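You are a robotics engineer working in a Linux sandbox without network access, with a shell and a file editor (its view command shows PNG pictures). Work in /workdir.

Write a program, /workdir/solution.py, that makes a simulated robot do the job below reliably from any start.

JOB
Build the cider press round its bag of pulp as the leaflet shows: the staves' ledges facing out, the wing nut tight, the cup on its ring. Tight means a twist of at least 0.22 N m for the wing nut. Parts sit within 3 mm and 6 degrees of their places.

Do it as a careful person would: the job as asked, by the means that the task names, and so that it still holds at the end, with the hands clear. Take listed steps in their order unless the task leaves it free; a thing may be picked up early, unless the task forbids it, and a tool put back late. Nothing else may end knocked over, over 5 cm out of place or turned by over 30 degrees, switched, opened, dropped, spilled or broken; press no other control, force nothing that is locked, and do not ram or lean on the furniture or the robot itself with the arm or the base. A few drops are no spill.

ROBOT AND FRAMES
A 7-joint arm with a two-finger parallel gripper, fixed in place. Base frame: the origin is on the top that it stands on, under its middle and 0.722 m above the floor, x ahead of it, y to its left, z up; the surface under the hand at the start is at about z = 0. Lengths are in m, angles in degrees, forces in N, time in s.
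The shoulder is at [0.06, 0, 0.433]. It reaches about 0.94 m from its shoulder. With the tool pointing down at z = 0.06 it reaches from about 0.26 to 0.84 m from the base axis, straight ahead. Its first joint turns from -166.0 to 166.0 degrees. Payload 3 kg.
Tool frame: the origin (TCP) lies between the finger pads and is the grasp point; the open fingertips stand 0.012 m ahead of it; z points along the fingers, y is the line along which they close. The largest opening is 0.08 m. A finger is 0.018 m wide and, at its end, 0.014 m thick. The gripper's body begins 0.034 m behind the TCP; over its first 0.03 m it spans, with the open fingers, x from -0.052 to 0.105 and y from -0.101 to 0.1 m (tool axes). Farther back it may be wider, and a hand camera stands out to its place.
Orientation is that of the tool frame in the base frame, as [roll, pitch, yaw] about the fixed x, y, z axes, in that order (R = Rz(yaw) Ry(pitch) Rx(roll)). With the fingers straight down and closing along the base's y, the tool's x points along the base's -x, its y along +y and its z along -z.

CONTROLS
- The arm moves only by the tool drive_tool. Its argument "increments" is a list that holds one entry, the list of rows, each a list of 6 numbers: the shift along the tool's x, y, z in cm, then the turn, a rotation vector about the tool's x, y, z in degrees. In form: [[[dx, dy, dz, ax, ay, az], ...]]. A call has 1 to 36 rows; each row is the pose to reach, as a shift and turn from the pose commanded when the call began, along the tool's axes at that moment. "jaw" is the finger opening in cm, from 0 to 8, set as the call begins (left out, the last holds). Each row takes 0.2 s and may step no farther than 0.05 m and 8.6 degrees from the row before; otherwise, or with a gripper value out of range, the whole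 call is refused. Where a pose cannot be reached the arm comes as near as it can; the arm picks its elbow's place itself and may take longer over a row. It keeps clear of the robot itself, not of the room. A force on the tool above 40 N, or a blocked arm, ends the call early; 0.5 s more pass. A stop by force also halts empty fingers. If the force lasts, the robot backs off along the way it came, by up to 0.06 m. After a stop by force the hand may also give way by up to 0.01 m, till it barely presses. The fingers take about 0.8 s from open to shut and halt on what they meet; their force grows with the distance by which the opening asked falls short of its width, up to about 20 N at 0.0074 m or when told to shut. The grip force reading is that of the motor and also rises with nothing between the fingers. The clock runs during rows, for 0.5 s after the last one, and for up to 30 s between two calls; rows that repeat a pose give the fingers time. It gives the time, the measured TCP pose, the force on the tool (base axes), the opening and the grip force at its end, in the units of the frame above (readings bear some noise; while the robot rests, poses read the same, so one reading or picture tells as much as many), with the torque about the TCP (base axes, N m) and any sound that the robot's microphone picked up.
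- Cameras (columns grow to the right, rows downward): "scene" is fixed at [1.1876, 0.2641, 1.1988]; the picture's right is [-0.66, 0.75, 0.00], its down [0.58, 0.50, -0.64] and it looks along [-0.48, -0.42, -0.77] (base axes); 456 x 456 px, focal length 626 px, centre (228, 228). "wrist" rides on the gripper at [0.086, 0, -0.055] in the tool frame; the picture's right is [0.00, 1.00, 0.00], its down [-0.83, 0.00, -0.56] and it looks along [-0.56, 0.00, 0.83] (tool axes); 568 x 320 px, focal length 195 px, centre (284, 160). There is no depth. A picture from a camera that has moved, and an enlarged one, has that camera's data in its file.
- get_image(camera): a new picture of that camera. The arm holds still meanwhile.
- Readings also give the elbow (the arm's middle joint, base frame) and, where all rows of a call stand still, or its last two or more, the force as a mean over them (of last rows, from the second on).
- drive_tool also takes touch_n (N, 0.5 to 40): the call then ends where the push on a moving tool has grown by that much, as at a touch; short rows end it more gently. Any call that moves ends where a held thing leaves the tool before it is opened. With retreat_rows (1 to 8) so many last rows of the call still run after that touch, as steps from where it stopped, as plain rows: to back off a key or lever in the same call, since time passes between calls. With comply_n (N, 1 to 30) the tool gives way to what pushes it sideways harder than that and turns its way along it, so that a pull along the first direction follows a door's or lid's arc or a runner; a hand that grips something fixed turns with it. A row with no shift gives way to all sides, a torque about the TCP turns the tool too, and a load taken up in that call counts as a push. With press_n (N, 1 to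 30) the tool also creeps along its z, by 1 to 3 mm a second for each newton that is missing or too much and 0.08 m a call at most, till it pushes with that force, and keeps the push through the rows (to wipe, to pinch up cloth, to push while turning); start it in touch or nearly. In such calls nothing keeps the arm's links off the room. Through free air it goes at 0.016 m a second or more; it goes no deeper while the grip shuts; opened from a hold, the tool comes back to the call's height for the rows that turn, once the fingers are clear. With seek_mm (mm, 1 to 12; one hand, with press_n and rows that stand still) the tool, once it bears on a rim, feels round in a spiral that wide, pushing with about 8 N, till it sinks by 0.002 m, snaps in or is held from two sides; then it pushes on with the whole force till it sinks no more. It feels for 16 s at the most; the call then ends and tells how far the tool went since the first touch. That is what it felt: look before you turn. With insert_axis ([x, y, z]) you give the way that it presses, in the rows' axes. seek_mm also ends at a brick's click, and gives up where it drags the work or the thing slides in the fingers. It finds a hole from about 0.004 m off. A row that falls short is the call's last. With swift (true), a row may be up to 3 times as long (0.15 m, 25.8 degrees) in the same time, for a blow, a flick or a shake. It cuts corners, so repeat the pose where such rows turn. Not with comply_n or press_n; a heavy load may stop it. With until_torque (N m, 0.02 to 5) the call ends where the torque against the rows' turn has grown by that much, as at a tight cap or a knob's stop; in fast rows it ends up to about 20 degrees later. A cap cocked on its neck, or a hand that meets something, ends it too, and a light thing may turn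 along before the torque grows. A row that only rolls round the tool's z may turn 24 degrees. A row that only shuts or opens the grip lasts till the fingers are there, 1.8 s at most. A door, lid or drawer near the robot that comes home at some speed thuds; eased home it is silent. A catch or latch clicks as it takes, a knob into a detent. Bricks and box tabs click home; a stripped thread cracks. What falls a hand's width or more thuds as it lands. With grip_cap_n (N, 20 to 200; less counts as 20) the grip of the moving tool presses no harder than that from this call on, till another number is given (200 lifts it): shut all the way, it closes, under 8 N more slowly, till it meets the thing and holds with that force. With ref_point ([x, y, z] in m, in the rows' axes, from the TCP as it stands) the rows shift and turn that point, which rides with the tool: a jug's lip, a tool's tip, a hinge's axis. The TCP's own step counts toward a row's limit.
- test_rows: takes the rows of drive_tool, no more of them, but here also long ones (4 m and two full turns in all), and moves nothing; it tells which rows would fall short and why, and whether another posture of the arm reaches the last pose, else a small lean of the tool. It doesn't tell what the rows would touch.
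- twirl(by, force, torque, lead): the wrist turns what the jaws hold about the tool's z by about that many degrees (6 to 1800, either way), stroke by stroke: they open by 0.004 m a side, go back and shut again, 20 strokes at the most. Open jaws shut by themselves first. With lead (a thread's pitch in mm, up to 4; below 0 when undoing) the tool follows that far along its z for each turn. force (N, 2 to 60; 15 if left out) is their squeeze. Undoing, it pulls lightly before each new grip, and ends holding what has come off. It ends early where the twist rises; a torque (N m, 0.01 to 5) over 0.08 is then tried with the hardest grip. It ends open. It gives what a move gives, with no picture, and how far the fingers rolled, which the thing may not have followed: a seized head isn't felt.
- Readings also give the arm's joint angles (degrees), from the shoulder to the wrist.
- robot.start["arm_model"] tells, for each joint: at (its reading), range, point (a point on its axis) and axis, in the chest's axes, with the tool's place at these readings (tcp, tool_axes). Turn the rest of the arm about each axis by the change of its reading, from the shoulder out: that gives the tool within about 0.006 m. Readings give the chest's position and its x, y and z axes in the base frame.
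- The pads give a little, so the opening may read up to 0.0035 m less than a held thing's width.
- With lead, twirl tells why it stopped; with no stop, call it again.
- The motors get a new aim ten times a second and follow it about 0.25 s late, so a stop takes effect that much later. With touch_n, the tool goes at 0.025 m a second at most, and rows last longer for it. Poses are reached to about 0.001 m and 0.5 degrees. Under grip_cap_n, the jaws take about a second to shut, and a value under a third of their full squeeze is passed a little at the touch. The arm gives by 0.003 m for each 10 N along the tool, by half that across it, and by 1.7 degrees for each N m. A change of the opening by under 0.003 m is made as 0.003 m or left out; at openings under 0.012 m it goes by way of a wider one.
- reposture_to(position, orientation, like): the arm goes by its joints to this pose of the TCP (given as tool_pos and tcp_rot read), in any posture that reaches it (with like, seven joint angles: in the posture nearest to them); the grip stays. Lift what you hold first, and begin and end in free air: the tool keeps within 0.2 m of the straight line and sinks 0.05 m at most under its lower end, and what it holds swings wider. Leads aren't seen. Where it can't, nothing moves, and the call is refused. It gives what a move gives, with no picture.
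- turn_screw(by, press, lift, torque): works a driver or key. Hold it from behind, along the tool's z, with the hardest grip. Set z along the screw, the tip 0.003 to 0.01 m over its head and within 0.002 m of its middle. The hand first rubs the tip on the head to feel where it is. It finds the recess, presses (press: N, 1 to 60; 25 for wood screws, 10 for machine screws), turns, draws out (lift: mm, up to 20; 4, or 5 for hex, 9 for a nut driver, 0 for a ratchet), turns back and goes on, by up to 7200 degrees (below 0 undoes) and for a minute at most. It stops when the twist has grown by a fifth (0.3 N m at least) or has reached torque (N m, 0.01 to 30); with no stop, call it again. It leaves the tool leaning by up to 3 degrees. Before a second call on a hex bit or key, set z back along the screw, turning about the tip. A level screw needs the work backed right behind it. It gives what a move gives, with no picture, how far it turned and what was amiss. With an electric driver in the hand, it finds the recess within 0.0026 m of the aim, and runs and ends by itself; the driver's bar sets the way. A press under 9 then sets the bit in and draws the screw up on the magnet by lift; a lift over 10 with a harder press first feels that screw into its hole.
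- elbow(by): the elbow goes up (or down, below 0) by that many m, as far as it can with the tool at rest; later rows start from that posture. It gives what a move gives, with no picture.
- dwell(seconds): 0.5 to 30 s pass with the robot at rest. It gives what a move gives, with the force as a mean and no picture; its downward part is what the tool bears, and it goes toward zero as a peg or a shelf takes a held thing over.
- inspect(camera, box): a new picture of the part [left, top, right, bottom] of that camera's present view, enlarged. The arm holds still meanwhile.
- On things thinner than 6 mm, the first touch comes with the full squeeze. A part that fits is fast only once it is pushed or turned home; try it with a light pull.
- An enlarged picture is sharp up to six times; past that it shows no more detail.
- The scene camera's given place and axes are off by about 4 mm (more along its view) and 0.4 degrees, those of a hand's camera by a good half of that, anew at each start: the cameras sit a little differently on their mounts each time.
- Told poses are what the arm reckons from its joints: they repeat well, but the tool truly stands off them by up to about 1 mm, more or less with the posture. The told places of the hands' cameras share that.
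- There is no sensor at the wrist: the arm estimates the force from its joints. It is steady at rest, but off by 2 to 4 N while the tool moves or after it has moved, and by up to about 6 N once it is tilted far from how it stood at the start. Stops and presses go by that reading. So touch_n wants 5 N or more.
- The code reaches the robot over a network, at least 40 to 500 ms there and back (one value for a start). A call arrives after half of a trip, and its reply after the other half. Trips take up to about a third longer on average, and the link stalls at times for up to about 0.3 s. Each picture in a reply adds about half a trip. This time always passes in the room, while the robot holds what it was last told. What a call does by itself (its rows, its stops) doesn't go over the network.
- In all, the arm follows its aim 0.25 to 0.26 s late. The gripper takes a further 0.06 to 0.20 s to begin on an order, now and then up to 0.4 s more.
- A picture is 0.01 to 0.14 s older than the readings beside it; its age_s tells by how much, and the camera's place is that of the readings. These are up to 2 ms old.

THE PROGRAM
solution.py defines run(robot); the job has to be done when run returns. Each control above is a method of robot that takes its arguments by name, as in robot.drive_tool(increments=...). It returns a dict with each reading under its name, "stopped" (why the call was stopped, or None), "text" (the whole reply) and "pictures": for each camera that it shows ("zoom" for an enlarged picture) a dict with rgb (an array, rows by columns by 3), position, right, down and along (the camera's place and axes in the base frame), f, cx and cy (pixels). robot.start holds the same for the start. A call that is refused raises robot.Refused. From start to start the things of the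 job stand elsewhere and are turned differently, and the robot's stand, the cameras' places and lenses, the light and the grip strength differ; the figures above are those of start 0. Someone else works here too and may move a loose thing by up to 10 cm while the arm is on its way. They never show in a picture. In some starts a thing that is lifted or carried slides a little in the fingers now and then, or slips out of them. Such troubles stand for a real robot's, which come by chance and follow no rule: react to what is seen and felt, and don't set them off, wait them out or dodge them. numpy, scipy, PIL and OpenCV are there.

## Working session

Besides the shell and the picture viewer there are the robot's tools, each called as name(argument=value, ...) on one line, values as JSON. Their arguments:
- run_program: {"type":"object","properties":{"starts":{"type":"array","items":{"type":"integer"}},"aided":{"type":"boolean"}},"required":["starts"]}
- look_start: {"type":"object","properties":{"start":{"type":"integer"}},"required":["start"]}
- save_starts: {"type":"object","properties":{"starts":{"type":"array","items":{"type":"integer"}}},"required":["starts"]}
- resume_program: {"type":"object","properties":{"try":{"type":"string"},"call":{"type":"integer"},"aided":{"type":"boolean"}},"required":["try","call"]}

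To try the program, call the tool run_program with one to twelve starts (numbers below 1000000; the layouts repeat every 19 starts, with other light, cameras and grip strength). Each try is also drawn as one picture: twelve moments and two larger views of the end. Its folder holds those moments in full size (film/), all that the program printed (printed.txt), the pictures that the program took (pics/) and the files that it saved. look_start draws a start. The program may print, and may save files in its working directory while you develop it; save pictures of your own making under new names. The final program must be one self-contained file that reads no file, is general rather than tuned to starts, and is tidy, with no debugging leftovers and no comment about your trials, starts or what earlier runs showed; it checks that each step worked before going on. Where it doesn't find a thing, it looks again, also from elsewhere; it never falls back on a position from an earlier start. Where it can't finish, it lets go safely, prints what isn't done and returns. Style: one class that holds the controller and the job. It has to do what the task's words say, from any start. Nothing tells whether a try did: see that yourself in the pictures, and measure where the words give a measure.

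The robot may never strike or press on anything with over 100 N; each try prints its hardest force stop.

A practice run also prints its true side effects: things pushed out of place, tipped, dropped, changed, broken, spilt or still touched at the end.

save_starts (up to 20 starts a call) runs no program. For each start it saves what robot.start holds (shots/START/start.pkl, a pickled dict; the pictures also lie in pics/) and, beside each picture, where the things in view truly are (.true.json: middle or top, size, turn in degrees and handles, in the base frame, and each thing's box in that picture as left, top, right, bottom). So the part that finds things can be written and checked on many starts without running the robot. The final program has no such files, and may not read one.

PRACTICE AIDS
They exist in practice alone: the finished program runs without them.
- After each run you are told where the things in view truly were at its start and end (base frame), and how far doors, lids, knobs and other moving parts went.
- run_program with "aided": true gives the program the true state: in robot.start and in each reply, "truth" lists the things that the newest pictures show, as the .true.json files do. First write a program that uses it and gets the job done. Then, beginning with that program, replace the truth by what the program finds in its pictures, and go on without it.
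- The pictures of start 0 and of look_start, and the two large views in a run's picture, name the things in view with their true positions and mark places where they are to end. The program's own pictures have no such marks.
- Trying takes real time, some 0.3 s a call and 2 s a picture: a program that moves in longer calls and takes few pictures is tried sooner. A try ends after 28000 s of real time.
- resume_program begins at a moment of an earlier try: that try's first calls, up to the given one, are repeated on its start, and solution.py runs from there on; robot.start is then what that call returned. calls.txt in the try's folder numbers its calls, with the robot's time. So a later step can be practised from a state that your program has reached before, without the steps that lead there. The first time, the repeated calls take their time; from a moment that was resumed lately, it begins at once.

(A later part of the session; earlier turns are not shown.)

```bash
cd /workdir; cat dev/p3_vision.py dev/p5_find.py
```

```text
# ---------------------------------------------------------------- pictures and edge fitting

def leeway(across, up, tilt, yaw):
    """The twists (columns) by which a pose may be off: across and up in mm, tilt and yaw in degrees."""
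    return np.diag(np.r_[np.array([across, across, up]) * MM, np.radians([tilt, tilt, yaw])])


def leeway_in_hand(tool, origin, slide, swivel):
    """The same for a thing between the pads: it can slide along them and swivel between them."""
    axes = tool[:3, :3]
    turns = axes * np.radians([0.5, swivel, 1.0])
    return np.block([[axes * np.array([slide, 0.5, slide]) * MM, np.cross(turns.T, origin - tool[:3, 3]).T],
                     [np.zeros((3, 3)), turns]])


STEADY = leeway(0, 0, 0, 0)
JITTER = leeway(0.3, 0.3, 0.04, 0.04)


def make_view(picture, mount=None):
    """A picture with its camera; mount corrects the camera's told pose."""
    axes = Rotation.from_matrix(np.array([picture[k] for k in ("right", "down", "along")]).T)
    told = pose(picture["position"], axes.as_matrix())
    return Record(told=told, pose=told if mount is None else told @ mount, f=picture["f"],
                  centre=np.array([picture["cx"], picture["cy"]]) - 0.5,
                  size=np.array(picture["rgb"].shape[1::-1]), blockers=[],
                  image=picture["rgb"].astype(np.float32))


def project(view, points):
    local = (points - view.pose[:3, 3]) @ view.pose[:3, :3]
    return view.centre + view.f * local[..., :2] / np.maximum(local[..., 2:], 1e-3)


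def in_frame(view, points, border=3):
    pixels = project(view, points)
    return ((pixels > border) & (pixels < view.size - 1 - border)).all(-1)


def sample(view, points, image=None):
    """Picture values at a two-dimensional array of points."""
    pixels = project(view, points).astype(np.float32)
    return cv2.remap(view.image if image is None else image, pixels, None, cv2.INTER_LINEAR,
                     borderMode=cv2.BORDER_REPLICATE)


def in_sight(view, points, others):
    seen = in_frame(view, points)
    for other in [*others, *view.blockers]:
        if seen.any():
            seen[seen] = ~hidden(other.shape, other.pose, view.pose[:3, 3], points[seen])
    return seen


def showing(shape, eye):
    """Which edge pieces are outlines or creases that face the eye (given in the shape's frame)."""
    face1, face2 = (np.sum(n * (shape.mid - eye), 1) < 0 for n in (shape.n1, shape.n2))
    return (face1 != face2) | (shape.sharp & face1)


def edge_profiles(view, thing, others, reach, steps=41):
    """For each visible edge piece, how edge-like the picture is within reach across it."""
    shape, eye = thing.shape, view.pose[:3, 3]
    mid, half = carry(thing.pose, shape.mid), shape.half @ thing.pose[:3, :3].T
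    across = np.cross(half, unit(mid - eye))
    keep = showing(shape, carry(inverse(thing.pose), eye)) & (np.linalg.norm(across, axis=1) > 0.4 * MM)
    keep[keep] = in_sight(view, mid[keep], [thing, *others])
    if not keep.any():
        return None
    mid, half, length = mid[keep], half[keep], 2 * np.linalg.norm(across[keep], axis=1)
    across = unit(across[keep])
    pixel = np.median((mid - eye) @ view.pose[:3, 2]) / view.f
    offsets = np.linspace(-reach, reach, steps)
    step = offsets[1] - offsets[0]
    image = cv2.GaussianBlur(view.image, None, 0.6 * step / pixel) if step > pixel else view.image
    lines = mid[:, None] + offsets[:, None] * across[:, None]
    strip = np.mean([sample(view, lines + s * half[:, None], image) for s in np.linspace(-0.8, 0.8, 5)], 0)
    width = max(0.7 * pixel / step, 0.8)
    level = gaussian_filter1d(strip, 6 * width, axis=1, mode="nearest")
    level = 0.5 * level + 0.5 * level.mean(2, keepdims=True) + 12
    slope = np.linalg.norm(gaussian_filter1d(strip, width, axis=1, order=1, mode="nearest") / level, axis=2) * width
    return Record(view=view, index=np.flatnonzero(keep), mid=mid, across=across, pixel=pixel, slope=slope,
                  strength=slope / (slope + 0.03), reach=reach, step=step, weight=np.minimum(length / (6 * MM), 1))


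def edge_peaks(edges, most=4):
    """Offsets and strengths of the strongest edges found across each piece."""
    before, at, after = edges.slope[:, :-2], edges.slope[:, 1:-1], edges.slope[:, 2:]
    peak = (at >= before) & (at > after)
    fraction = 0.5 * (before - after) / np.minimum(before - 2 * at + after, -1e-9)
    offset = (np.arange(1, at.shape[1] + 1) + fraction * peak) * edges.step - edges.reach
    strength = edges.strength[:, 1:-1] * peak
    best = np.argsort(-strength, axis=1)[:, :most]
    return np.take_along_axis(offset, best, 1), np.take_along_axis(strength, best, 1)


def lever(edges, origin):
    """How a twist about the origin moves each edge piece across itself."""
    return np.c_[edges.across, np.cross(edges.mid - origin, edges.across)]


def search_pose(thing, views, others, spread, rng):
    """Moves the thing, within about its spread, to where its edges agree best."""
    corners = thing.shape.corners @ thing.pose[:3, :3].T
    swept = np.linalg.norm(spread[:3].T + np.cross(spread[3:].T, corners[:, None]), axis=2).max()
    found = [e for e in (edge_profiles(v, thing, others, np.clip(2.6 * swept, 3 * MM, 25 * MM), 61) for v in views) if e]
    if not found:
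        return
    levers = np.concatenate([lever(e, thing.pose[:3, 3]) for e in found]) @ spread / found[0].step
    merit = np.concatenate([(e.strength - gaussian_filter1d(e.strength, max(8, 3 * e.pixel / e.step), axis=1))
                            * e.weight[:, None] for e in found])
    merit[:, [0, -1]] = 0
    chosen = rng.permutation(len(merit))[:400]
    levers, merit, rows = levers[chosen], merit[chosen], np.arange(len(chosen))
    tries = np.r_[np.zeros((1, 6)), rng.normal(size=(2000, 6))]
    for blur in (2.5, 1.8, 1.2, 0.8, 0.6):
        columns = np.clip(np.rint(tries @ levers.T + 30), 0, 60).astype(int)
        score = gaussian_filter1d(merit, blur, axis=1)[rows, columns].mean(1)
        best = tries[np.argsort(0.001 * np.sum(tries ** 2, 1) - score)[:20]]
        tries = np.r_[best, np.repeat(best, 30, 0) + rng.normal(size=(600, 6)) * blur / 12]
    thing.pose = twisted(thing.pose, spread @ best[0])


def settle_poses(things, spreads, views, others, reach, mount_spread=STEADY, view_spread=STEADY):
    """Least-squares fit of the things' edges to the nearest ones in the pictures.

    Each thing may move by about its spread. The camera's common error (which is returned) and
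    each picture's own are fitted too, as far as their spreads allow.
    """
    found, blocks = [], []
    for (i, thing), (k, view) in product(enumerate(things), enumerate(views)):
        e = edge_profiles(view, thing, [t for t in [*things, *others] if t is not thing], reach)
        if e:
            own = -lever(e, view.pose[:3, 3]) @ np.kron(np.eye(2), view.pose[:3, :3])
            blocks.append(np.c_[own, np.kron(np.eye(len(things))[i], lever(e, thing.pose[:3, 3])),
                                np.kron(np.eye(len(views))[k], own)])
            found.append(e)
    if not found:
        return np.zeros(6)
    scale = block_diag(mount_spread, *spreads, *[view_spread] * len(views))
    levers = np.concatenate(blocks) @ scale
    offsets, strengths = (np.concatenate(p) for p in zip(*map(edge_peaks, found)))
    noise = np.concatenate([np.full(len(e.mid), 0.15 * MM + 0.3 * e.pixel) for e in found])
    weight = np.concatenate([e.weight for e in found]) / (2 * noise) ** 2
    rows, x = np.arange(len(levers)), np.zeros(len(scale))
    for share in (0.5, 0.4, 0.3, 0.2, 0.15, 0.1):
        width = np.maximum(share * reach, 1.5 * noise)[:, None]
        likely = strengths ** 2 * np.exp(-0.5 * ((offsets - (levers @ x)[:, None]) / width) ** 2)
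        best = likely.argmax(1)
        weighted = levers.T * weight * likely[rows, best]
        x = np.linalg.solve(weighted @ levers + np.eye(len(x)), weighted @ offsets[rows, best])
    twists = (scale @ x).reshape(-1, 6)
    for thing, twist in zip(things, twists[1:]):
        thing.pose = twisted(thing.pose, twist)
    return twists[0]


def edge_support(thing, views, others):
    """How well (0 to 1) the pictures bear out all of the thing's visible edges, and their count."""
    hits, seen = np.zeros((2, len(thing.shape.mid)))
    for view in views:
        pixel = np.linalg.norm(thing.pose[:3, 3] - view.pose[:3, 3]) / view.f
        e = edge_profiles(view, thing, others, 2 * MM + 2 * pixel, 21)
        if e:
            offset, strength = edge_peaks(e)
            clear = np.minimum(2 * strength / (3 - 2 * strength), 1) ** 2
            hits[e.index] += e.weight * (clear * np.exp(-0.5 * (offset / (0.5 * MM + 0.5 * e.pixel)) ** 2)).max(1)
            seen[e.index] += e.weight
    return (np.maximum(hits / (seen + 1e-9), 0.02) ** 0.2 @ seen / (seen.sum() + 1)) ** 5, seen.sum()


def refit(thing, views, others, spread, rng):
    """Fits the thing to the pictures that show it and notes how well they bear it out."""
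    middle = carry(thing.pose, thing.shape.centre)
    views = sorted((v for v in views if in_frame(v, middle, -20)),
                   key=lambda v: np.linalg.norm(v.pose[:3, 3] - middle) / v.f)[:7]
    others = [t for t in others if t is not thing]
    pixel = np.mean([np.linalg.norm(v.pose[:3, 3] - middle) / v.f for v in views] or [0])
    if np.abs(spread[:3]).max() > 1.6 * MM:
        search_pose(thing, views, others, spread, rng)
    for reach in (2 * MM + 1.5 * pixel, 1 * MM + pixel):
        settle_poses([thing], [spread], views, others, reach, view_spread=JITTER)
    thing.support, thing.evidence = edge_support(thing, views, others)
    return thing


# ---------------------------------------------------------------- finding things

CELL = 0.0025
PAD = 64
LEVEL = MAT_HEIGHT / 2
UPRIGHT, FLAT, ON_EDGE = np.eye(4), turn(Y, -90), turn(X, 90)

# For each part: how many there are, and its rests as (attitude, span and step of its turn).
PARTS = {
    "stand": (1, [(UPRIGHT, 360, 4)]),
    "hoop": (1, [(UPRIGHT, 180, 5)]),
    "half plate": (2, [(UPRIGHT, 360, 6)]),
    "wing nut": (1, [(UPRIGHT, 180, 5)]),
    "cup": (1, [(UPRIGHT, 1, 1)]),
    "disc": (1, [(UPRIGHT, 1, 1)]),
    "block": (2, [(UPRIGHT, 180, 6)]),
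    "stave": (8, [(UPRIGHT, 360, 15), (FLAT, 180, 5), (ON_EDGE, 180, 5)]),
}


def is_green(rgb):
    red, green, blue = np.moveaxis(rgb + 8, -1, 0)
    return (green > 0.91 * red) & (green > 1.16 * blue)


def lattice(frame, half_x, half_y, cell):
    """Points of a level grid round the frame's origin."""
    xs, ys = np.meshgrid(np.arange(-half_x, half_x, cell), np.arange(-half_y, half_y, cell))
    return carry(frame, np.stack([xs, ys, 0 * xs], -1))


def ground(mat, points, border=0.0):
    """Height of the table or the mat under the points."""
    return MAT_HEIGHT * (np.abs(carry(inverse(mat.pose), points)[..., :2]) < MAT_SIZE / 2 + border).all(-1)


def guess_mat(views):
    """The level pose at which the mat covers most of the green in the pictures."""
    best = (-np.inf, None)
    for yaw in np.arange(0, 180, 1.5):
        cells = lattice(shift(0.3, 0, MAT_HEIGHT) @ turn(Z, yaw), 1.0, 1.0, 0.01)
        if yaw == 0:
            seen = np.array([in_frame(v, cells) for v in views])
            green = np.sum([is_green(sample(v, cells)) for v in views] * seen, 0) / (seen.sum(0) + 0.5)
            green, corner = np.maximum(green - 0.3, -0.05).astype(np.float32), cells[0, 0, :2]
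        turned = cv2.remap(green, ((cells[..., :2] - corner) / 0.01).astype(np.float32), None, cv2.INTER_LINEAR)
        cover = cv2.blur(turned, tuple(np.rint(MAT_SIZE / 0.01).astype(int)), borderType=cv2.BORDER_CONSTANT)
        if cover.max() > best[0]:
            best = (cover.max(), pose(cells.reshape(-1, 3)[cover.argmax()] * (X + Y)) @ turn(Z, yaw))
    return best[1]


def edge_field(views, cells, height):
    """The edges on which the pictures agree in a level plane: two parts for level ones, one for upright ones."""
    rows, columns = cells.shape[:2]
    plane = np.c_[cells[0, 1] - cells[0, 0], cells[1, 0] - cells[0, 0], cells[0, 0] + height * Z]
    total, count = np.zeros((rows, columns, 3), np.float32), np.ones((rows, columns, 1), np.float32)
    for view in views:
        lens = np.array([[view.f, 0, view.centre[0]], [0, view.f, view.centre[1]], [0, 0, 1]])
        warp = lens @ view.pose[:3, :3].T @ (plane - np.outer(view.pose[:3, 3], Z))
        flat, seen = (cv2.warpPerspective(image, warp, (columns, rows), flags=cv2.INTER_LINEAR | cv2.WARP_INVERSE_MAP)
                      for image in (cv2.GaussianBlur(view.image, None, 0.7), np.ones(view.size[::-1], np.uint8)))
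        seen = cv2.erode(seen, np.ones((5, 5)))
        x, y, w, h = cv2.boundingRect(seen)
        if w:
            part = np.s_[y:y + h, x:x + w]
            level = 8 * (cv2.blur(flat[part], (7, 7)) + 20)
            gx, gy = (cv2.Sobel(flat[part], -1, *order) / level for order in ((1, 0), (0, 1)))
            a, b = (cv2.transform(g, np.ones((1, 3))) for g in (gy * gy - gx * gx, -2 * gx * gy))
            size = np.sqrt(cv2.magnitude(a, b)) + 1e-6
            under = np.float32((view.pose[:3, 3] - cells[0, 0]) @ plane[:, :2] / CELL ** 2)
            u, v = np.arange(x, x + w, dtype="f") - under[0], np.arange(y, y + h, dtype="f")[:, None] - under[1]
            upright = (a * (u * u - v * v) + b * 2 * u * v) / (u * u + v * v + 100)
            total[part] += cv2.merge([a, b, upright]) * (seen[part] / (size * (size + 0.06)))[..., None]
            count[part] += seen[part][..., None]
    return (total / count).astype(np.float16)


def resting(shape, attitude):
    """The pose in which the shape, so turned, rests on z = 0 with its middle over the origin."""
    corners = carry(attitude, shape.corners)
    return shift(*-(corners.min(0) + corners.max(0))[:2] / 2, -corners[:, 2].min()) @ attitude


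def outline(shape, rest):
    """Edge pieces of a resting shape that show from above: place, direction and weight."""
    mid, along = carry(rest, shape.mid), unit(shape.half @ rest[:3, :3].T)
    eyes = [0.45 * Z + 0.2 * heading(a) for a in range(20, 380, 45)]
    share = np.mean([showing(shape, carry(inverse(rest), eye)) & ~hidden(shape, rest, eye, mid) for eye in eyes], 0)
    keep = np.random.default_rng(0).permutation(np.flatnonzero(share > 0.3))[:90]
    weight = share * np.linalg.norm(shape.half, axis=1) * (1 - 0.3 * np.abs(along[:, 2]))
    return mid[keep], along[keep], weight[keep] / weight[keep].sum()


def propose(name, rests, planes, cells, most):
    """Poses at which the part's outline agrees best with the edge planes, the best first."""
    shape, proposals = SHAPES[name], []
    across = bearing(cells[0, 1] - cells[0, 0])
    rows, columns = cells.shape[:2]
    for attitude, span, step in rests:
        rest = resting(shape, attitude)
        mid, along, weight = outline(shape, rest)
        best, best_yaw = np.zeros((rows, columns), np.float32), np.zeros((rows, columns))
        for yaw in range(0, span, step):
            offsets = np.rint(carry(turn(Z, yaw), mid) / [CELL, CELL, LEVEL]).astype(int) + [PAD, PAD, 0]
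            sectors = np.where(np.abs(along[:, 2]) > 0.7, 12, np.rint((bearing(along.T) + yaw) / 15) % 12).astype(int)
            score = np.zeros((rows, columns), np.float32)
            for (x, y, level), sector, w in zip(offsets, sectors, weight.astype(np.float32)):
                score += w * planes(level, sector)[y:y + rows, x:x + columns]
            best_yaw[score > best] = yaw
            best = np.maximum(best, score)
        peaks = np.argwhere((best == cv2.dilate(best, np.ones((9, 9)))) & (best > 0))
        peaks = peaks[np.argsort(-best[tuple(peaks.T)])[:most]]
        for r, c in peaks:
            proposals.append(((best[r, c] - best[tuple(peaks[-1])]) / 255,
                              pose(cells[r, c]) @ turn(Z, across + best_yaw[r, c]) @ rest))
    return sorted(proposals, key=lambda proposal: -proposal[0])


def edge_planes(views, cells, mat):
    """A function that gives the edge strengths at a level over the ground, in one of 12 directions or upright."""
    on_mat = ground(mat, cells)[..., None] > 0
    field = lru_cache(maxsize=None)(lambda level: edge_field(views, cells, level * LEVEL))

    @lru_cache(maxsize=None)
    def planes(level, sector):
        edges = np.where(on_mat, field(level + 2), field(level)) @ np.float32(heading(30 * sector) if sector < 12 else Z)
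        return np.pad((255 * np.clip(edges, 0, 1) ** 0.7).astype(np.uint8), PAD)

    return planes


def overlap(a, b):
    """Whether two things would take up the same room."""
    for one, other in ((a, b), (b, a)):
        points = carry(inverse(other.pose) @ one.pose, one.shape.core)
        points = points[((points > other.shape.low) & (points < other.shape.high)).all(1) & (other.name != "mat" or points[:, 2] > 0.012)]
        if np.sum(depth_in(other.shape, points).min(1, initial=0.0) < -MM) > 0.04 * min(len(a.shape.core), len(b.shape.core)):
            return True
    return False


def on_brink(thing, mat):
    """Whether the thing lies over the mat's edge or the rack, where it may be tilted."""
    corners = carry(thing.pose, thing.shape.corners)
    rack = (np.abs(carry(inverse(mat.pose), corners)[:, :2] - (0.28, 0.18)) < (0.13, 0.06)).all(1)
    return rack.any() or ground(mat, corners, 0.003).max() > ground(mat, corners, -0.003).min()


def likenesses(thing):
    """The thing, and the ways round that a stave can be mistaken for."""
    if thing.name != "stave":
        return [thing]
    flips = [Z] if abs(thing.pose[2, 2]) > 0.7 else [X, Y, Z]
    middle = pose(thing.shape.centre)
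    return [thing, *[make_thing("stave", thing.pose @ middle @ turn(axis, 180) @ inverse(middle)) for axis in flips]]


def grounded(thing, mat):
    """Takes the small errors of tilt and height out of the fit of a part that rests on the ground."""
    at = pose(middle_of(thing)) @ squared(thing.pose) @ pose(-thing.shape.centre)
    if np.linalg.norm(carry(at, thing.shape.corners) - corners_of(thing), axis=1).max() > 0.002:
        at = thing.pose
    points = carry(at, thing.shape.skin)
    lift = (ground(mat, points, -0.002) - points[:, 2]).max()
    if abs(lift) < 0.003 and thing.name != "stand":
        thing.pose = shift(z=lift) @ at
    return thing


def examine(guess, views, known, mat, rng, bias=1.0):
    """The best fit of a part that was proposed at about that pose; another way round must beat it by the bias."""
    best = refit(make_thing(guess.name, guess.pose), views, known, leeway(2.5, 0.7, 0.3, 5), rng)
    if on_brink(guess, mat) or best.support < SURE:
        tilted = refit(make_thing(guess.name, guess.pose), views, known, leeway(4, 5, 7, 6), rng)
        best = tilted if tilted.support > 1.1 * best.support else best
    if best.support > 0.3 and best.name == "stave":
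        fits = [refit(t, views, known, leeway(1.5, 1, 1.5, 3), rng) for t in likenesses(best)]
        log_likeness(fits, views)
        best = max(fits, key=lambda t: t.support * (bias if t is best else 1))
    return grounded(best, mat)


def find_parts(wanted, views, cells, known, mat, rng):
    """Finds, over the cells, as many as it can of the wanted parts (name: count and rests)."""
    planes, found = edge_planes(views, cells, mat), []
    for name, (count, rests) in wanted.items():
        taken, fits = [*known, *found], []
        for score, at in propose(name, rests, planes, cells, 30):
            thing = make_thing(name, shift(z=ground(mat, carry(at, SHAPES[name].centre))) @ at)
            enough = len(best_apart(fits, count, SURE)) == count
            if len(fits) > 2 * count + 5 or (enough and score < fits[-1].score - 0.03):
                break
            if not any(overlap(thing, t) for t in taken):
                fits.append(examine(thing, views, taken, mat, rng))
                fits[-1].score = fits[-2].score if enough else score
        chosen = best_apart([t for t in fits if not any(overlap(t, other) for other in taken)], count, LIKELY)
        log(name, [round(t.support, 2) for t in chosen], [(round(t.support, 2), any(overlap(t,c) for c in chosen)) for t in fits if not any(t is c for c in chosen)])
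        found += chosen
    return found


def best_apart(fits, count, least):
    """The best borne out of the fits, no two of them in one place."""
    chosen = []
    for thing in sorted(fits, key=lambda t: -t.support):
        if len(chosen) < count and thing.support > least and not any(overlap(thing, t) for t in chosen):
            chosen.append(thing)
    return chosen

SURE, LIKELY = 0.6, 0.42
```

```bash
cd /workdir; cat dev/dbg.py dev/resume.py tools/res.sh dev/build.py; for s in 13 14; do grep -n -E "^  nut|turned|  grip " runs/017_start$s/printed.txt | cut -c1-220 | tail -32; done
```

```text
import pickle, os, time, warnings
warnings.filterwarnings('ignore',message='Gimbal')
np.set_printoptions(suppress=True, linewidth=200, legacy='1.25')
def _r(x):
    if isinstance(x,(np.ndarray,float,np.floating)): return np.round(x,4 if np.abs(x).max(initial=0)<0.1 else 2)
    if isinstance(x,(list,tuple)): return [_r(y) for y in x]
    return x
def log(*a):
    print(*[str(_r(x)).replace('the force on the tool changed by as much as was asked; the commanded pose now lies on the row\'s line, as far along as the tool got','TOUCH') for x in a],flush=True)
def show(T):
    return '%s%s'%((T[:3,3]*1000).round(1),Rotation.from_matrix(T[:3,:3]).as_euler('xyz',degrees=True).round(1))
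_n=[0]
def log_view(tag,view,things,others):
    if not os.path.basename(os.getcwd())[:3].isdigit(): return
    _n[0]+=1; print('   [view %d]'%_n[0])
    cv2.imwrite('v%03d.png'%_n[0],view.image[...,::-1].astype(np.uint8))
    pickle.dump(dict(tag=tag,view={k:v for k,v in vars(view).items() if k not in('image','blockers')},things=[(t.name,t.pose) for t in things],
        others=[(t.name,t.pose) for t in others if not any(t is x for x in things)],blockers=[b.shape.high[1] for b in view.blockers]),open('v%03d.pk'%_n[0],'wb'))
_k=[0]
def log_state(job):
    _k[0]+=1
    print('## state',_k[0],'time',job.reply['time'],'cpu %.0f'%time.process_time())
    pickle.dump(dict(mount=job.mount,things=[(t.name,t.pose,[i for i,s in enumerate(LEAFLET) if s is t.seat]) for t in job.things],time=job.reply['time'],
        held=[i for i,t in enumerate(job.things) if t is job.held],hold=job.hold,grip=job.grip,start=dict(arm_model=job.robot.start['arm_model'],pictures=job.robot.start['pictures'])),open('state%02d.pk'%_k[0],'wb'))
def log_swing(job,joints):
    d=np.abs(job.joints-joints).max()
    if d>3: log('   swing off',d,job.joints.round(),joints.round(),job.stopped)
def log_views(tag,views,things,others):
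    for v in views[:4]: log_view(tag,v,things,others)
def log_likeness(fits,views):
    if len(views)<3 and views[0].f>400: print('    likeness',[round(t.support,2) for t in fits])
def log_stop(job):
    if job.stopped and 'changed by as much' not in job.stopped: log('  STOP',job.reply['time'],job.stopped,job.width,job.force)
def log_move(job,m,seat):
    if not m.goal: log('== %.0f'%job.reply['time'],seat.name,'DRAG',show(m.thing.pose),'to',show(m.end),m.opening,m.joints[1].round(),job.caution)
    else: log('== %.0f'%job.reply['time'],seat.name,'seat' if m.goal.seat else 'stage',show(m.thing.pose),'grip',show(m.grip.pose),m.pick.joints[1].round(),m.drop.joints[1].round(),job.caution,'cpu %.0f'%time.process_time())


def _load(job):
    d=pickle.load(open(open('/workdir/dev/resume.txt').read().strip(),'rb'))
    job.mount=d['mount']; job.things=[]
    for name,at,seat in d['things']:
        t=make_thing(name,at); t.seat=LEAFLET[seat[0]] if seat else None; job.things.append(t)
    job.mat=next(t for t in job.things if t.name=='mat'); job.stand=next(t for t in job.things if t.name=='stand')
    if d['held']: job.held=job.things[d['held'][0]]; job.hold=d['hold']; job.grip=d['grip']
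CiderPress.take_stock=_load
_init=CiderPress.__init__
def _init2(job,robot):
    robot.start.update(pickle.load(open(open('/workdir/dev/resume.txt').read().strip(),'rb'))['start']); _init(job,robot)
CiderPress.__init__=_init2
#!/bin/bash
# res.sh run state : prepares a resume from that state, prints the call number
cd /workdir; R=$(ls -d runs/$1*|head -1); echo /workdir/$R/state$(printf %02d $2).pk > dev/resume.txt
python3 dev/build.py resume $3
T=$(grep "## state $2 " $R/printed.txt | awk '{print $5}'); echo $R time $T; grep -F " $T" $R/calls.txt | cut -c1-100 | tail -2
"""build.py [final] [extra part ...]: writes solution.py"""
import sys,re,ast
final='final' in sys.argv; extra=[a for a in sys.argv[1:] if a!='final']
parts=['p1_geom']+([] if final else ['dbg'])+['p2_arm','p3_vision','p4_shapes','p4b_grips','p5_find','p6_control','p7_plan','p8_job']+extra
src=''.join(open('/workdir/dev/%s.py'%p).read() for p in parts)
if final: src=''.join(l for l in src.splitlines(True) if not re.match(r'\s*log(_\w+)?\(',l))
ast.parse(src); open('/workdir/solution.py','w').write(src); print(len(src.splitlines()),'lines')
812:    turned None [ 1.5  2.2 -0.4] [-0.14 -0.12 -0.1 ] 75.6 0.0286
813:    turned None [ 1.6  0.4 -0.9] [-0.34  0.08 -0.32] 87.5 0.0286
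814:    turned None [ 1.3  0.7 -0.4] [-0.08  0.07 -0.24] 99.7 0.0286
817:  nut [  0.1  -0.5 207.4][  -0.2    0.4 -175.7] 0.001 [0.84, 0.38, 0.33] [130.9 -82.3 -83.4 152.3 -80.7  86.3 -78.8]
820:  grip 0.0286 [ 1.5 -3.  -0.2] [ 0.13  0.03 -0.08]
821:    turned None [ 1.4  1.  -1. ] [ 0.24 -0.15 -0.01] -67.7 0.0286
822:    turned None [ 2.8 -1.2 -0.1] [ 0.08  0.28 -0.1 ] -55.5 0.0286
823:    turned None [-0.4 -6.4  0.4] [ 0.64  0.11 -0.03] -43.8 0.0286
824:    turned None [-1.1 -6.5  1. ] [ 0.66 -0.1   0.02] -31.8 0.0286
825:    turned None [-1.5 -4.3 -0.2] [-0.09 -0.17 -0.16] -20.0 0.0286
826:    turned None [-0.5 -5.9  1.3] [ 0.29  0.25 -0.02] -7.8 0.0286
827:    turned None [-1.4 -6.3  2. ] [ 0.36  0.14 -0.11] 4.1 0.0286
828:    turned None [-0.5 -6.1  1.7] [ 0.1   0.24 -0.03] 16.0 0.0286
829:    turned None [-2.1 -9.3  1.1] [ 0.4   0.07 -0.25] 28.0 0.0286
830:    turned None [-2.4 -2.1 -0.5] [ 0.06 -0.14  0.03] 40.3 0.0286
831:    turned None [-3.  -6.3  3. ] [ 0.7   0.32 -0.08] 52.0 0.0286
832:    turned None [-2.6 -6.   2.6] [ 0.4   0.44 -0.04] 64.0 0.0286
833:    turned None [-2.1 -2.4 -1.7] [-0.16  0.01  0.12] 75.8 0.0286
834:    turned None [-2.5 -4.3  0.5] [ 0.46  0.19 -0.15] 88.1 0.0286
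835:    turned None [-3.3 -3.9  0.9] [0.24 0.02 0.04] 100.0 0.0286
838:  nut [  0.1  -0.3 206.5][ 0.2 -0.4  4.2] 0.0002 [0.84, 0.32, 0.35] [130.8 -81.2 -83.7 152.3 -80.5  85.2 -79.2]
841:  grip 0.0283 [ 1.7 -0.7 -0.3] [ 0.11 -0.09  0.08]
842:    turned None [1.1 0.3 0.5] [-0.08 -0.01  0.02] -67.7 0.0283
843:    turned None [ 1.9 -1.5  2. ] [-0.17  0.21  0.05] -55.5 0.0283
844:    turned None [ 1.9 -1.2  3.8] [ 0.19  0.16 -0.01] -43.7 0.0283
845:    turned None [-0.4  1.   3.3] [ 0.05 -0.49 -0.08] -31.7 0.0283
846:    turned None [-1.  -5.7  5. ] [ 0.2  -0.02  0.08] -19.6 0.0283
847:    turned None [-0.9 -4.7  3.3] [ 0.11 -0.28 -0.05] -8.0 0.0283
848:    turned None [-0.9 -5.8  4.7] [ 0.26  0.08 -0.11] 4.1 0.0283
849:    turned None [-1.4 -2.8  3.3] [-0.23  0.06  0.15] 15.9 0.0283
850:    turned None [-1.4 -6.7  5.1] [ 0.2  -0.09 -0.09] 27.8 0.0283
852:    turned stopped in row 6: the torque grew by the amount asked; the commanded pose is now the measured one [-0.1 -0.3  0.7] [ 0.25 -0.21 -0.26] 38.4 0.0283
731:    turned None [1.2 2.4 2.4] [0.34 0.04 0.03] 24.6 0.0286
732:    turned None [0.4 3.6 2.2] [ 0.22 -0.25  0.04] 35.6 0.0286
733:    turned None [2.4 2.1 1.5] [0.34 0.01 0.07] 45.3 0.0286
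734:    turned None [1.6 1.9 2. ] [ 0.41 -0.12  0.32] 55.6 0.0286
735:    turned None [-2.2  0.8  3.2] [ 0.1  -0.61  0.05] 66.4 0.0286
736:    turned None [-2.2  2.7  2.2] [ 0.1  -0.62  0.04] 75.9 0.0286
737:    turned None [0.7 1.  1.1] [ 0.36 -0.03  0.01] 86.5 0.0286
738:    turned None [0.2 3.2 0.8] [ 0.07 -0.16  0.01] 97.0 0.0286
741:  nut [  1.3   0.9 206.3][   0.     0.4 -161.4] -0.0007 [0.74, 0.41, 0.35] [ 62.    8.6 -48.4 138.9   9.8  36.5 -58.4]
744:  grip 0.0286 [-1.1 -0.6  3.7] [ 0.32 -0.38 -0.05]
745:    turned None [-0.4  0.4  3.4] [-0.16 -0.28  0.03] -53.1 0.0286
746:    turned None [-0.7 -0.2  3.4] [ 0.25 -0.19  0.17] -41.9 0.0286
747:    turned None [1.7 1.3 2.6] [ 0.46 -0.03  0.06] -31.9 0.0286
748:    turned None [ 1.4 -1.   1.9] [ 0.24 -0.41  0.  ] -21.1 0.0286
749:    turned None [ 2.3 -2.1  0.3] [ 0.68 -0.02  0.01] -10.4 0.0286
750:    turned None [ 0.  -1.4  2.3] [ 0.62 -0.23  0.07] -0.1 0.0286
751:    turned None [-0.7 -1.8  2.3] [ 0.26 -0.24  0.12] 10.2 0.0286
752:    turned None [ 1.2 -0.7  2.4] [ 0.39 -0.3   0.04] 20.1 0.0286
753:    turned None [ 0.  -2.4  2.1] [ 0.55 -0.06 -0.02] 30.6 0.0286
754:    turned None [-1.6  0.3  2.3] [ 0.29 -0.46  0.03] 41.2 0.0286
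755:    turned None [ 0.7 -1.7  3.7] [ 0.56 -0.31  0.16] 51.5 0.0286
756:    turned None [0.3 1.4 3.9] [0.03 0.02 0.13] 61.1 0.0286
757:    turned None [ 0.8 -2.1  3.8] [ 0.41 -0.2   0.  ] 72.0 0.0286
758:    turned None [-1.8 -0.4  2.1] [ 0.12 -0.33  0.21] 82.5 0.0286
759:    turned None [-0.3 -1.   2.2] [ 0.41 -0.16  0.09] 93.6 0.0286
762:  nut [  1.3   0.9 205.7][-0.1 -0.4 18.4] -0.0013 [0.79, 0.4, 0.34] [ 69.8  10.4 -55.8 138.8  13.8  36.4 -56.4]
765:  grip 0.0286 [ 0.9 -0.5  2.7] [ 0.25 -0.2   0.06]
766:    turned None [0.7 0.8 1.9] [-0.03 -0.32  0.07] -54.7 0.0286
767:    turned None [ 1.  -1.3  4.2] [ 0.56 -0.19  0.23] -44.6 0.0286
768:    turned None [ 0.1 -1.1  0.6] [0.6  0.23 0.1 ] -33.7 0.0286
769:    turned None [-2.  -1.   1.4] [0.65 0.17 0.16] -23.1 0.0286
771:    turned stopped in row 5: the torque grew by the amount asked; the commanded pose is now the measured one [-0.1 -0.5  1.9] [ 0.41 -0.32  0.22] -16.8 0.0286
```

```bash
cd /workdir; ls runs/017_start14 | grep -v '^v[0-9]' | tr '\n' ' '; for s in 17 2; do echo; echo $s; grep -n -E "^  nut|turned|  grip " runs/017_start$s/printed.txt | cut -c1-220 | tail -24; done; cat dev/x_nut.py; grep "## state" runs/017_start14/printed.txt | tail -5; tail -3 runs/017_start14/calls.txt | cut -c1-300
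```

```text
calls.txt film film.png pics printed.txt solution.py state01.pk state02.pk state03.pk state04.pk state05.pk state06.pk state07.pk state08.pk state09.pk state10.pk state11.pk state12.pk state13.pk state14.pk state15.pk state16.pk state17.pk state18.pk 
17
759:    turned None [-4.9 -0.2  2.1] [-0.09  0.16 -0.04] -20.2 0.0286
760:    turned None [-5.7 -2.4  1.6] [ 0.34  0.09 -0.07] -8.1 0.0286
761:    turned None [-3.6 -0.1  0.4] [0.3  0.38 0.02] 3.8 0.0286
762:    turned None [-4.3 -1.8  0.1] [ 0.63 -0.04 -0.03] 15.7 0.0286
763:    turned None [-4.6 -3.2  1.3] [ 0.24 -0.08 -0.03] 27.9 0.0286
764:    turned None [-6.5  0.1  0.6] [ 0.19 -0.22 -0.08] 39.8 0.0286
765:    turned None [-6.6  0.5  0.2] [ 0.17 -0.16 -0.01] 52.0 0.0286
766:    turned None [-8.2  0.7  0.3] [0.42 0.06 0.05] 63.9 0.0286
767:    turned None [-7.   0.9  0.5] [0.15 0.08 0.01] 76.2 0.0286
768:    turned None [-7.5 -0.2 -0.1] [ 0.32 -0.41 -0.02] 88.0 0.0286
769:    turned None [-3.4  2.6  0. ] [ 0.13  0.33 -0.08] 100.0 0.0286
772:  nut [  0.4   1.2 206.3][   0.1    0.1 -132.1] -0.0002 [0.83, 0.41, 0.4] [ 59.9  -0.5  -2.4 147.6  -1.2  33.1 -79.9]
775:  grip 0.0286 [0.7 0.4 1.1] [ 0.35 -0.12  0.02]
776:    turned None [-0.1  0.1  0.5] [-0.06 -0.17 -0.04] -68.7 0.0286
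777:    turned None [-2.8 -2.1  2.7] [0.16 0.12 0.06] -56.5 0.0286
778:    turned None [-4.5 -1.4  2.7] [0.21 0.24 0.06] -44.4 0.0286
779:    turned None [-3.9 -3.2  1.8] [ 0.52 -0.2   0.02] -32.6 0.0286
780:    turned None [-5.   0.5  2.1] [-0.04  0.04 -0.01] -20.6 0.0286
781:    turned None [-4.3 -1.2  3.1] [-0.01 -0.21 -0.1 ] -8.4 0.0286
782:    turned None [-2.6 -0.6  1.3] [ 0.2   0.04 -0.06] 3.3 0.0286
783:    turned None [-3.9 -1.3  0.7] [ 0.68 -0.1  -0.01] 15.5 0.0286
784:    turned None [-6.9  2.7  0.6] [ 0.56  0.06 -0.1 ] 27.5 0.0286
785:    turned None [-6.3  2.   0. ] [0.5  0.04 0.01] 39.3 0.0286
787:    turned stopped in row 6: the torque grew by the amount asked; the commanded pose is now the measured one [-1.4 -0.7  1.2] [ 0.02 -0.18 -0.13] 50.3 0.0286

2
939:    turned None [ 0.9 -2.4  1.8] [ 0.16  0.45 -0.09] -14.9 0.0284
940:    turned None [-1.4  0.6 -0.9] [-0.04  0.19 -0.1 ] -3.3 0.0284
941:    turned None [ 0.  -1.1 -0.4] [ 0.31  0.1  -0.01] 7.4 0.0284
942:    turned None [-1.4 -0.1 -0.2] [-0.09  0.18 -0.1 ] 17.9 0.0284
943:    turned None [-1.1  1.  -1.4] [-0.04  0.22 -0.05] 28.8 0.0284
944:    turned None [-1.4  0.3 -0.6] [-0.15  0.23 -0.13] 40.2 0.0284
945:    turned None [ 0.6  0.1 -0.8] [-0.08  0.03  0.04] 52.5 0.0284
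946:    turned None [ 0.2 -1.3  0.2] [ 0.16 -0.11  0.18] 63.9 0.0284
947:    turned None [-0.4 -0.5 -0.6] [-0.14 -0.24 -0.08] 75.2 0.0284
948:    turned None [-1.6  3.6 -0.5] [-0.32  0.11  0.02] 86.6 0.0284
949:    turned None [-1.3  3.   3.4] [-0.31 -0.04 -0.15] 98.0 0.0284
952:  nut [ -2.    0.2 206.9][-0.5 -0.4  6.6] -0.0 [0.83, 0.4, 0.38] [141.4 -28.4 -74.6 156.1 -47.4  41.5 -60.5]
955:  grip 0.0284 [0.6 0.2 0.4] [-0.12  0.05 -0.07]
956:    turned None [ 0.6 -2.2  1. ] [0.27 0.51 0.05] -49.9 0.0284
957:    turned None [-1.1  0.2  0.5] [-0.26  0.1  -0.07] -39.4 0.0284
958:    turned None [-0.9 -2.1  3.3] [0.17 0.56 0.04] -30.1 0.0284
959:    turned None [ 0.8  1.  -0.2] [-0.04  0.08  0.04] -20.7 0.0284
960:    turned None [ 0.  -1.2 -0.2] [ 0.28  0.08 -0.04] -10.2 0.0284
961:    turned None [-0.4 -1.  -0.2] [0.11 0.   0.  ] -0.5 0.0284
962:    turned None [ 0.5 -1.4  0.1] [ 0.    0.23 -0.15] 9.2 0.0284
963:    turned None [ 0.5  0.1 -0.6] [ 0.14 -0.07  0.09] 20.7 0.0284
964:    turned None [-1.6  0.2  0.1] [-0.16  0.06  0.16] 31.3 0.0284
965:    turned None [-1.4  0.6  0.7] [-0.26 -0.24  0.14] 42.1 0.0284
967:    turned stopped in row 6: the torque grew by the amount asked; the commanded pose is now the measured one [ 0.3 -0.4  0.3] [ 0.05  0.06 -0.19] 51.9 0.0284


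def run(robot):
    job = CiderPress(robot); job.take_stock(); self=job
    nut=job.held
    def rel(): return 1000 * (inverse(self.stand.pose) @ self.tool @ self.hold)[:3, 3]
    def truth(tag):
        r=robot.get_image(camera='wrist')
        log('   truth',tag,[(t['name'][:7],t['centre'],t['yaw']) for t in r['truth'] if t['name'][:4] in ('pack','iron','wing','pres')])
    truth('start')
    self.feel(shift(z=-0.02) @ self.aim)
    log('touch',rel())
    self.move(shift(z=0.001)@self.aim)
    base=self.aim; 
    for stroke in range(7):
        for part in range(6):
            self.move(self.aim @ turn(Z, 30)@shift(z=0.004/12), swing=5, until_torque=0.3)
            log("    turned",stroke,part, self.stopped, rel(), self.force, self.torque, self.joints[6], self.width)
            if self.stopped: break
        view=self.snap(corners_of(make_thing('wing nut',self.tool@self.hold)))
        fits=[refit(make_thing('wing nut',self.tool@self.hold@turn(Z,a)),[view],self.others(),leeway(1,2,0.5,8),self.random) for a in (0,20,40)]
        fit=max(fits,key=lambda t:t.support); log('  nut in stand',show(inverse(self.stand.pose)@fit.pose),'vs hold',show(inverse(self.tool@self.hold)@fit.pose),fit.support)
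        log_view('nut',view,[fit],self.others())
        truth(stroke)
        if self.stopped: break
        self.held=None; here=self.aim
        self.jaws(0.04)
        self.move(*[here @ shift(z=-0.026) @ turn(Z, -a) for a in (0, 90, 180)], here@turn(Z,-180), swing=8)
        self.jaws(0); self.held=nut
        log('  regrip',self.width,self.force,self.torque)
    self.held=None; self.jaws(0.04); self.move(self.aim@shift(z=-0.08))
    truth('end')
## state 14 time 899.4 cpu 53
## state 15 time 1092.6 cpu 56
## state 16 time 1261.6 cpu 57
## state 17 time 1313.3 cpu 64
## state 18 time 1313.3 cpu 64
842 1313.3 s drive_tool
843 1313.5 s inspect
844 1313.9 s inspect
```

```bash
cd /workdir; cat > dev/x_nut.py <<'EOF'


def run(robot):
    job = CiderPress(robot); job.take_stock(); self=job
    nut, disc = (next(t for t in self.things if t.name == name) for name in ("wing nut", "disc"))
    grip = next(grip for grip in grips_for(nut.name) if grip.final)
    out=open('x.txt','w')
    def say(*a): print(*[str(_r(x)) for x in a],file=out,flush=True)
    def truth():
        r=robot.get_image(camera='wrist')
        return [(t['name'][:9],np.round(1000*np.array(t['centre']),1).tolist(),t.get('yaw')) for t in r['truth'] if t['name'][:4] in ('pack','iron','wing','pres')]
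    s0=self.stand.pose
    for stroke in range(6):
        self.move(*self.rolls(STROKE[0] - self.joints[6]), swing=8)
        self.measure_stand()
        view = self.snap(corners_of(nut))
        fits = [refit(make_thing(nut.name, nut.pose @ turn(Z, a)), [view], self.others(nut), leeway(1, 1, 0.3, 8), self.random) for a in (0, -20, -40)]
        nut.pose = max(fits, key=lambda t: t.support).pose
        height = (inverse(disc.pose) @ nut.pose)[2, 3] - 0.012
        say('nut',show(inverse(self.stand.pose) @ nut.pose), height,truth())
        tool = min((nut.pose @ turn(Z, a) @ grip.pose for a in (0, 180)), key=lambda t: gap(t, self.aim)[1])
        self.move(tool @ shift(z=-0.03), tool @ shift(z=-0.008), stride=0.008)
        self.feel(tool, 0.003, 8)
        self.jaws(0); say('grip',self.reply['grip_force'],self.torque)
        if height > 0.0005:
            self.move(*self.rolls(STROKE[1] - self.joints[6], PITCH))
        while self.joints[6] < STROKE[1] - 10:
            self.move(*self.rolls(10, PITCH), swing=2.1)
            tq=self.torque; txt=self.reply['text']
            view = self.snap(corners_of(nut)); at=self.aim @ inverse(tool) @ nut.pose
            fit = max([refit(make_thing(nut.name, at @ turn(Z, a)), [view], self.others(nut), leeway(1, 1, 0.3, 8), self.random) for a in (0,15,30)],key=lambda t:t.support)
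            tr=truth()
            say('  q7 %.0f'%self.joints[6],'Tz %.2f'%tq[2],'F',self.force,'slip %.1f'%np.degrees(twist_between(at,fit.pose)[5]),'%.2f'%fit.support,self.width,[t[2] for t in tr],[l for l in txt.splitlines() if 'sound' in l or 'crack' in l])
            if tq[2]>1.5 or self.stopped: break
        nut.pose = self.aim @ inverse(tool) @ nut.pose
        self.jaws(0.04)
        self.move(self.aim @ shift(z=-0.03), stride=0.008)
        if abs(twist_between(s0,self.stand.pose)[5])>0.1 or self.torque[2]>1.5 or height<-0.0012: break
    say(txt); say(truth())
EOF
tools/res.sh 017_start14 15 x_nut
```

```text
1910 lines
runs/017_start14 time 1092.6
716 1092.6 s drive_tool
```

resume_program(try="017_start14", call=716, aided=true)

```text
start 14: the program ran to its end; ended at 1279 s after 201 calls; force stops 0; side effects: none; picture: runs/018_start14/film.png
truly, at the start (base frame, m): press stand middle [0.517, 0.089, 0.12], turned -134.0 degrees; stave middle [0.619, 0.295, 0.062], turned 150.0 degrees; stave middle [0.502, 0.256, 0.062], turned -168.0 degrees; stave middle [0.435, 0.331, 0.016], turned -85.0 degrees; stave middle [0.731, 0.102, 0.062], turned -117.0 degrees; stave middle [0.618, 0.222, 0.062], turned 116.0 degrees; stave middle [0.791, 0.428, 0.062], turned 69.0 degrees; stave middle [0.662, 0.025, 0.062], turned -51.0 degrees; stave middle [0.378, 0.271, 0.007], turned 36.0 degrees; hoop middle [0.828, 0.286, 0.017], turned 54.0 degrees; half plate middle [0.322, 0.117, 0.023], turned -111.0 degrees; half plate middle [0.333, -0.022, 0.023], turned -58.0 degrees; packing block middle [0.373, -0.061, 0.019], turned -134.0 degrees; packing block middle [0.411, -0.098, 0.019], turned -134.0 degrees; iron disc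 middle [0.342, -0.173, 0.015], turned -15.0 degrees; enamel cup middle [0.479, -0.109, 0.027], turned -111.0 degrees
truly, at the end (base frame, m): press stand middle [0.517, 0.088, 0.12], turned -134.0 degrees; stave middle [0.579, 0.066, 0.128], turned 46.0 degrees; stave middle [0.493, 0.15, 0.128], turned -135.0 degrees; stave middle [0.535, 0.169, 0.128], turned -179.0 degrees; stave middle [0.494, 0.065, 0.128], turned -44.0 degrees; stave middle [0.578, 0.151, 0.128], turned 136.0 degrees; stave middle [0.596, 0.109, 0.128], turned 91.0 degrees; stave middle [0.476, 0.107, 0.128], turned -90.0 degrees; hoop middle [0.537, 0.108, 0.166], turned -134.0 degrees; half plate middle [0.515, 0.088, 0.169], turned -134.0 degrees; half plate middle [0.558, 0.129, 0.169], turned 46.0 degrees; packing block middle [0.522, 0.121, 0.193], turned 45.0 degrees; packing block middle [0.551, 0.093, 0.193], turned 43.0 degrees; iron disc middle [0.536, 0.109, 0.209], turned 124.0 degrees; enamel cup middle [0.479, -0.11, 0.027], turned -111.0 degrees; wing nut middle [0.536, 0.108, 0.228], turned 162.0 degrees
  stand moved [-0.27  0.29 -0.05  0.61 -0.    1.05] support 0.79 184.15
   [view 1]
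  feel None short [ 0.29 -0.36  0.24] force [-0.7 -0.5  1.6]
  stand moved [ 0.19 -0.22 -0.14  0.34 -0.82 -1.22] support 0.8 182.24
   [view 2]
  feel None short [-0.75 -0.39  0.5 ] force [ 0.1 -0.3  2.2]
  stand moved [ 0.37  0.07  0.47 -1.1  -0.42 -0.82] support 0.84 142.71
   [view 3]
  feel None short [-0.32  0.12  0.11] force [ 0.9 -1.2  1.9]
  stand moved [-0.36  0.31  0.03  0.17  0.53  0.51] support 0.83 129.1
   [view 4]
  feel None short [-0.86 -0.19 -0.53] force [ 0.1 -0.9  1.5]
  stand moved [-0.02  0.01 -0.19  0.47  0.67 -0.33] support 0.84 134.67
   [view 5]
  feel None short [-0.18 -0.9   0.02] force [-0.1 -0.4  2.1]
```

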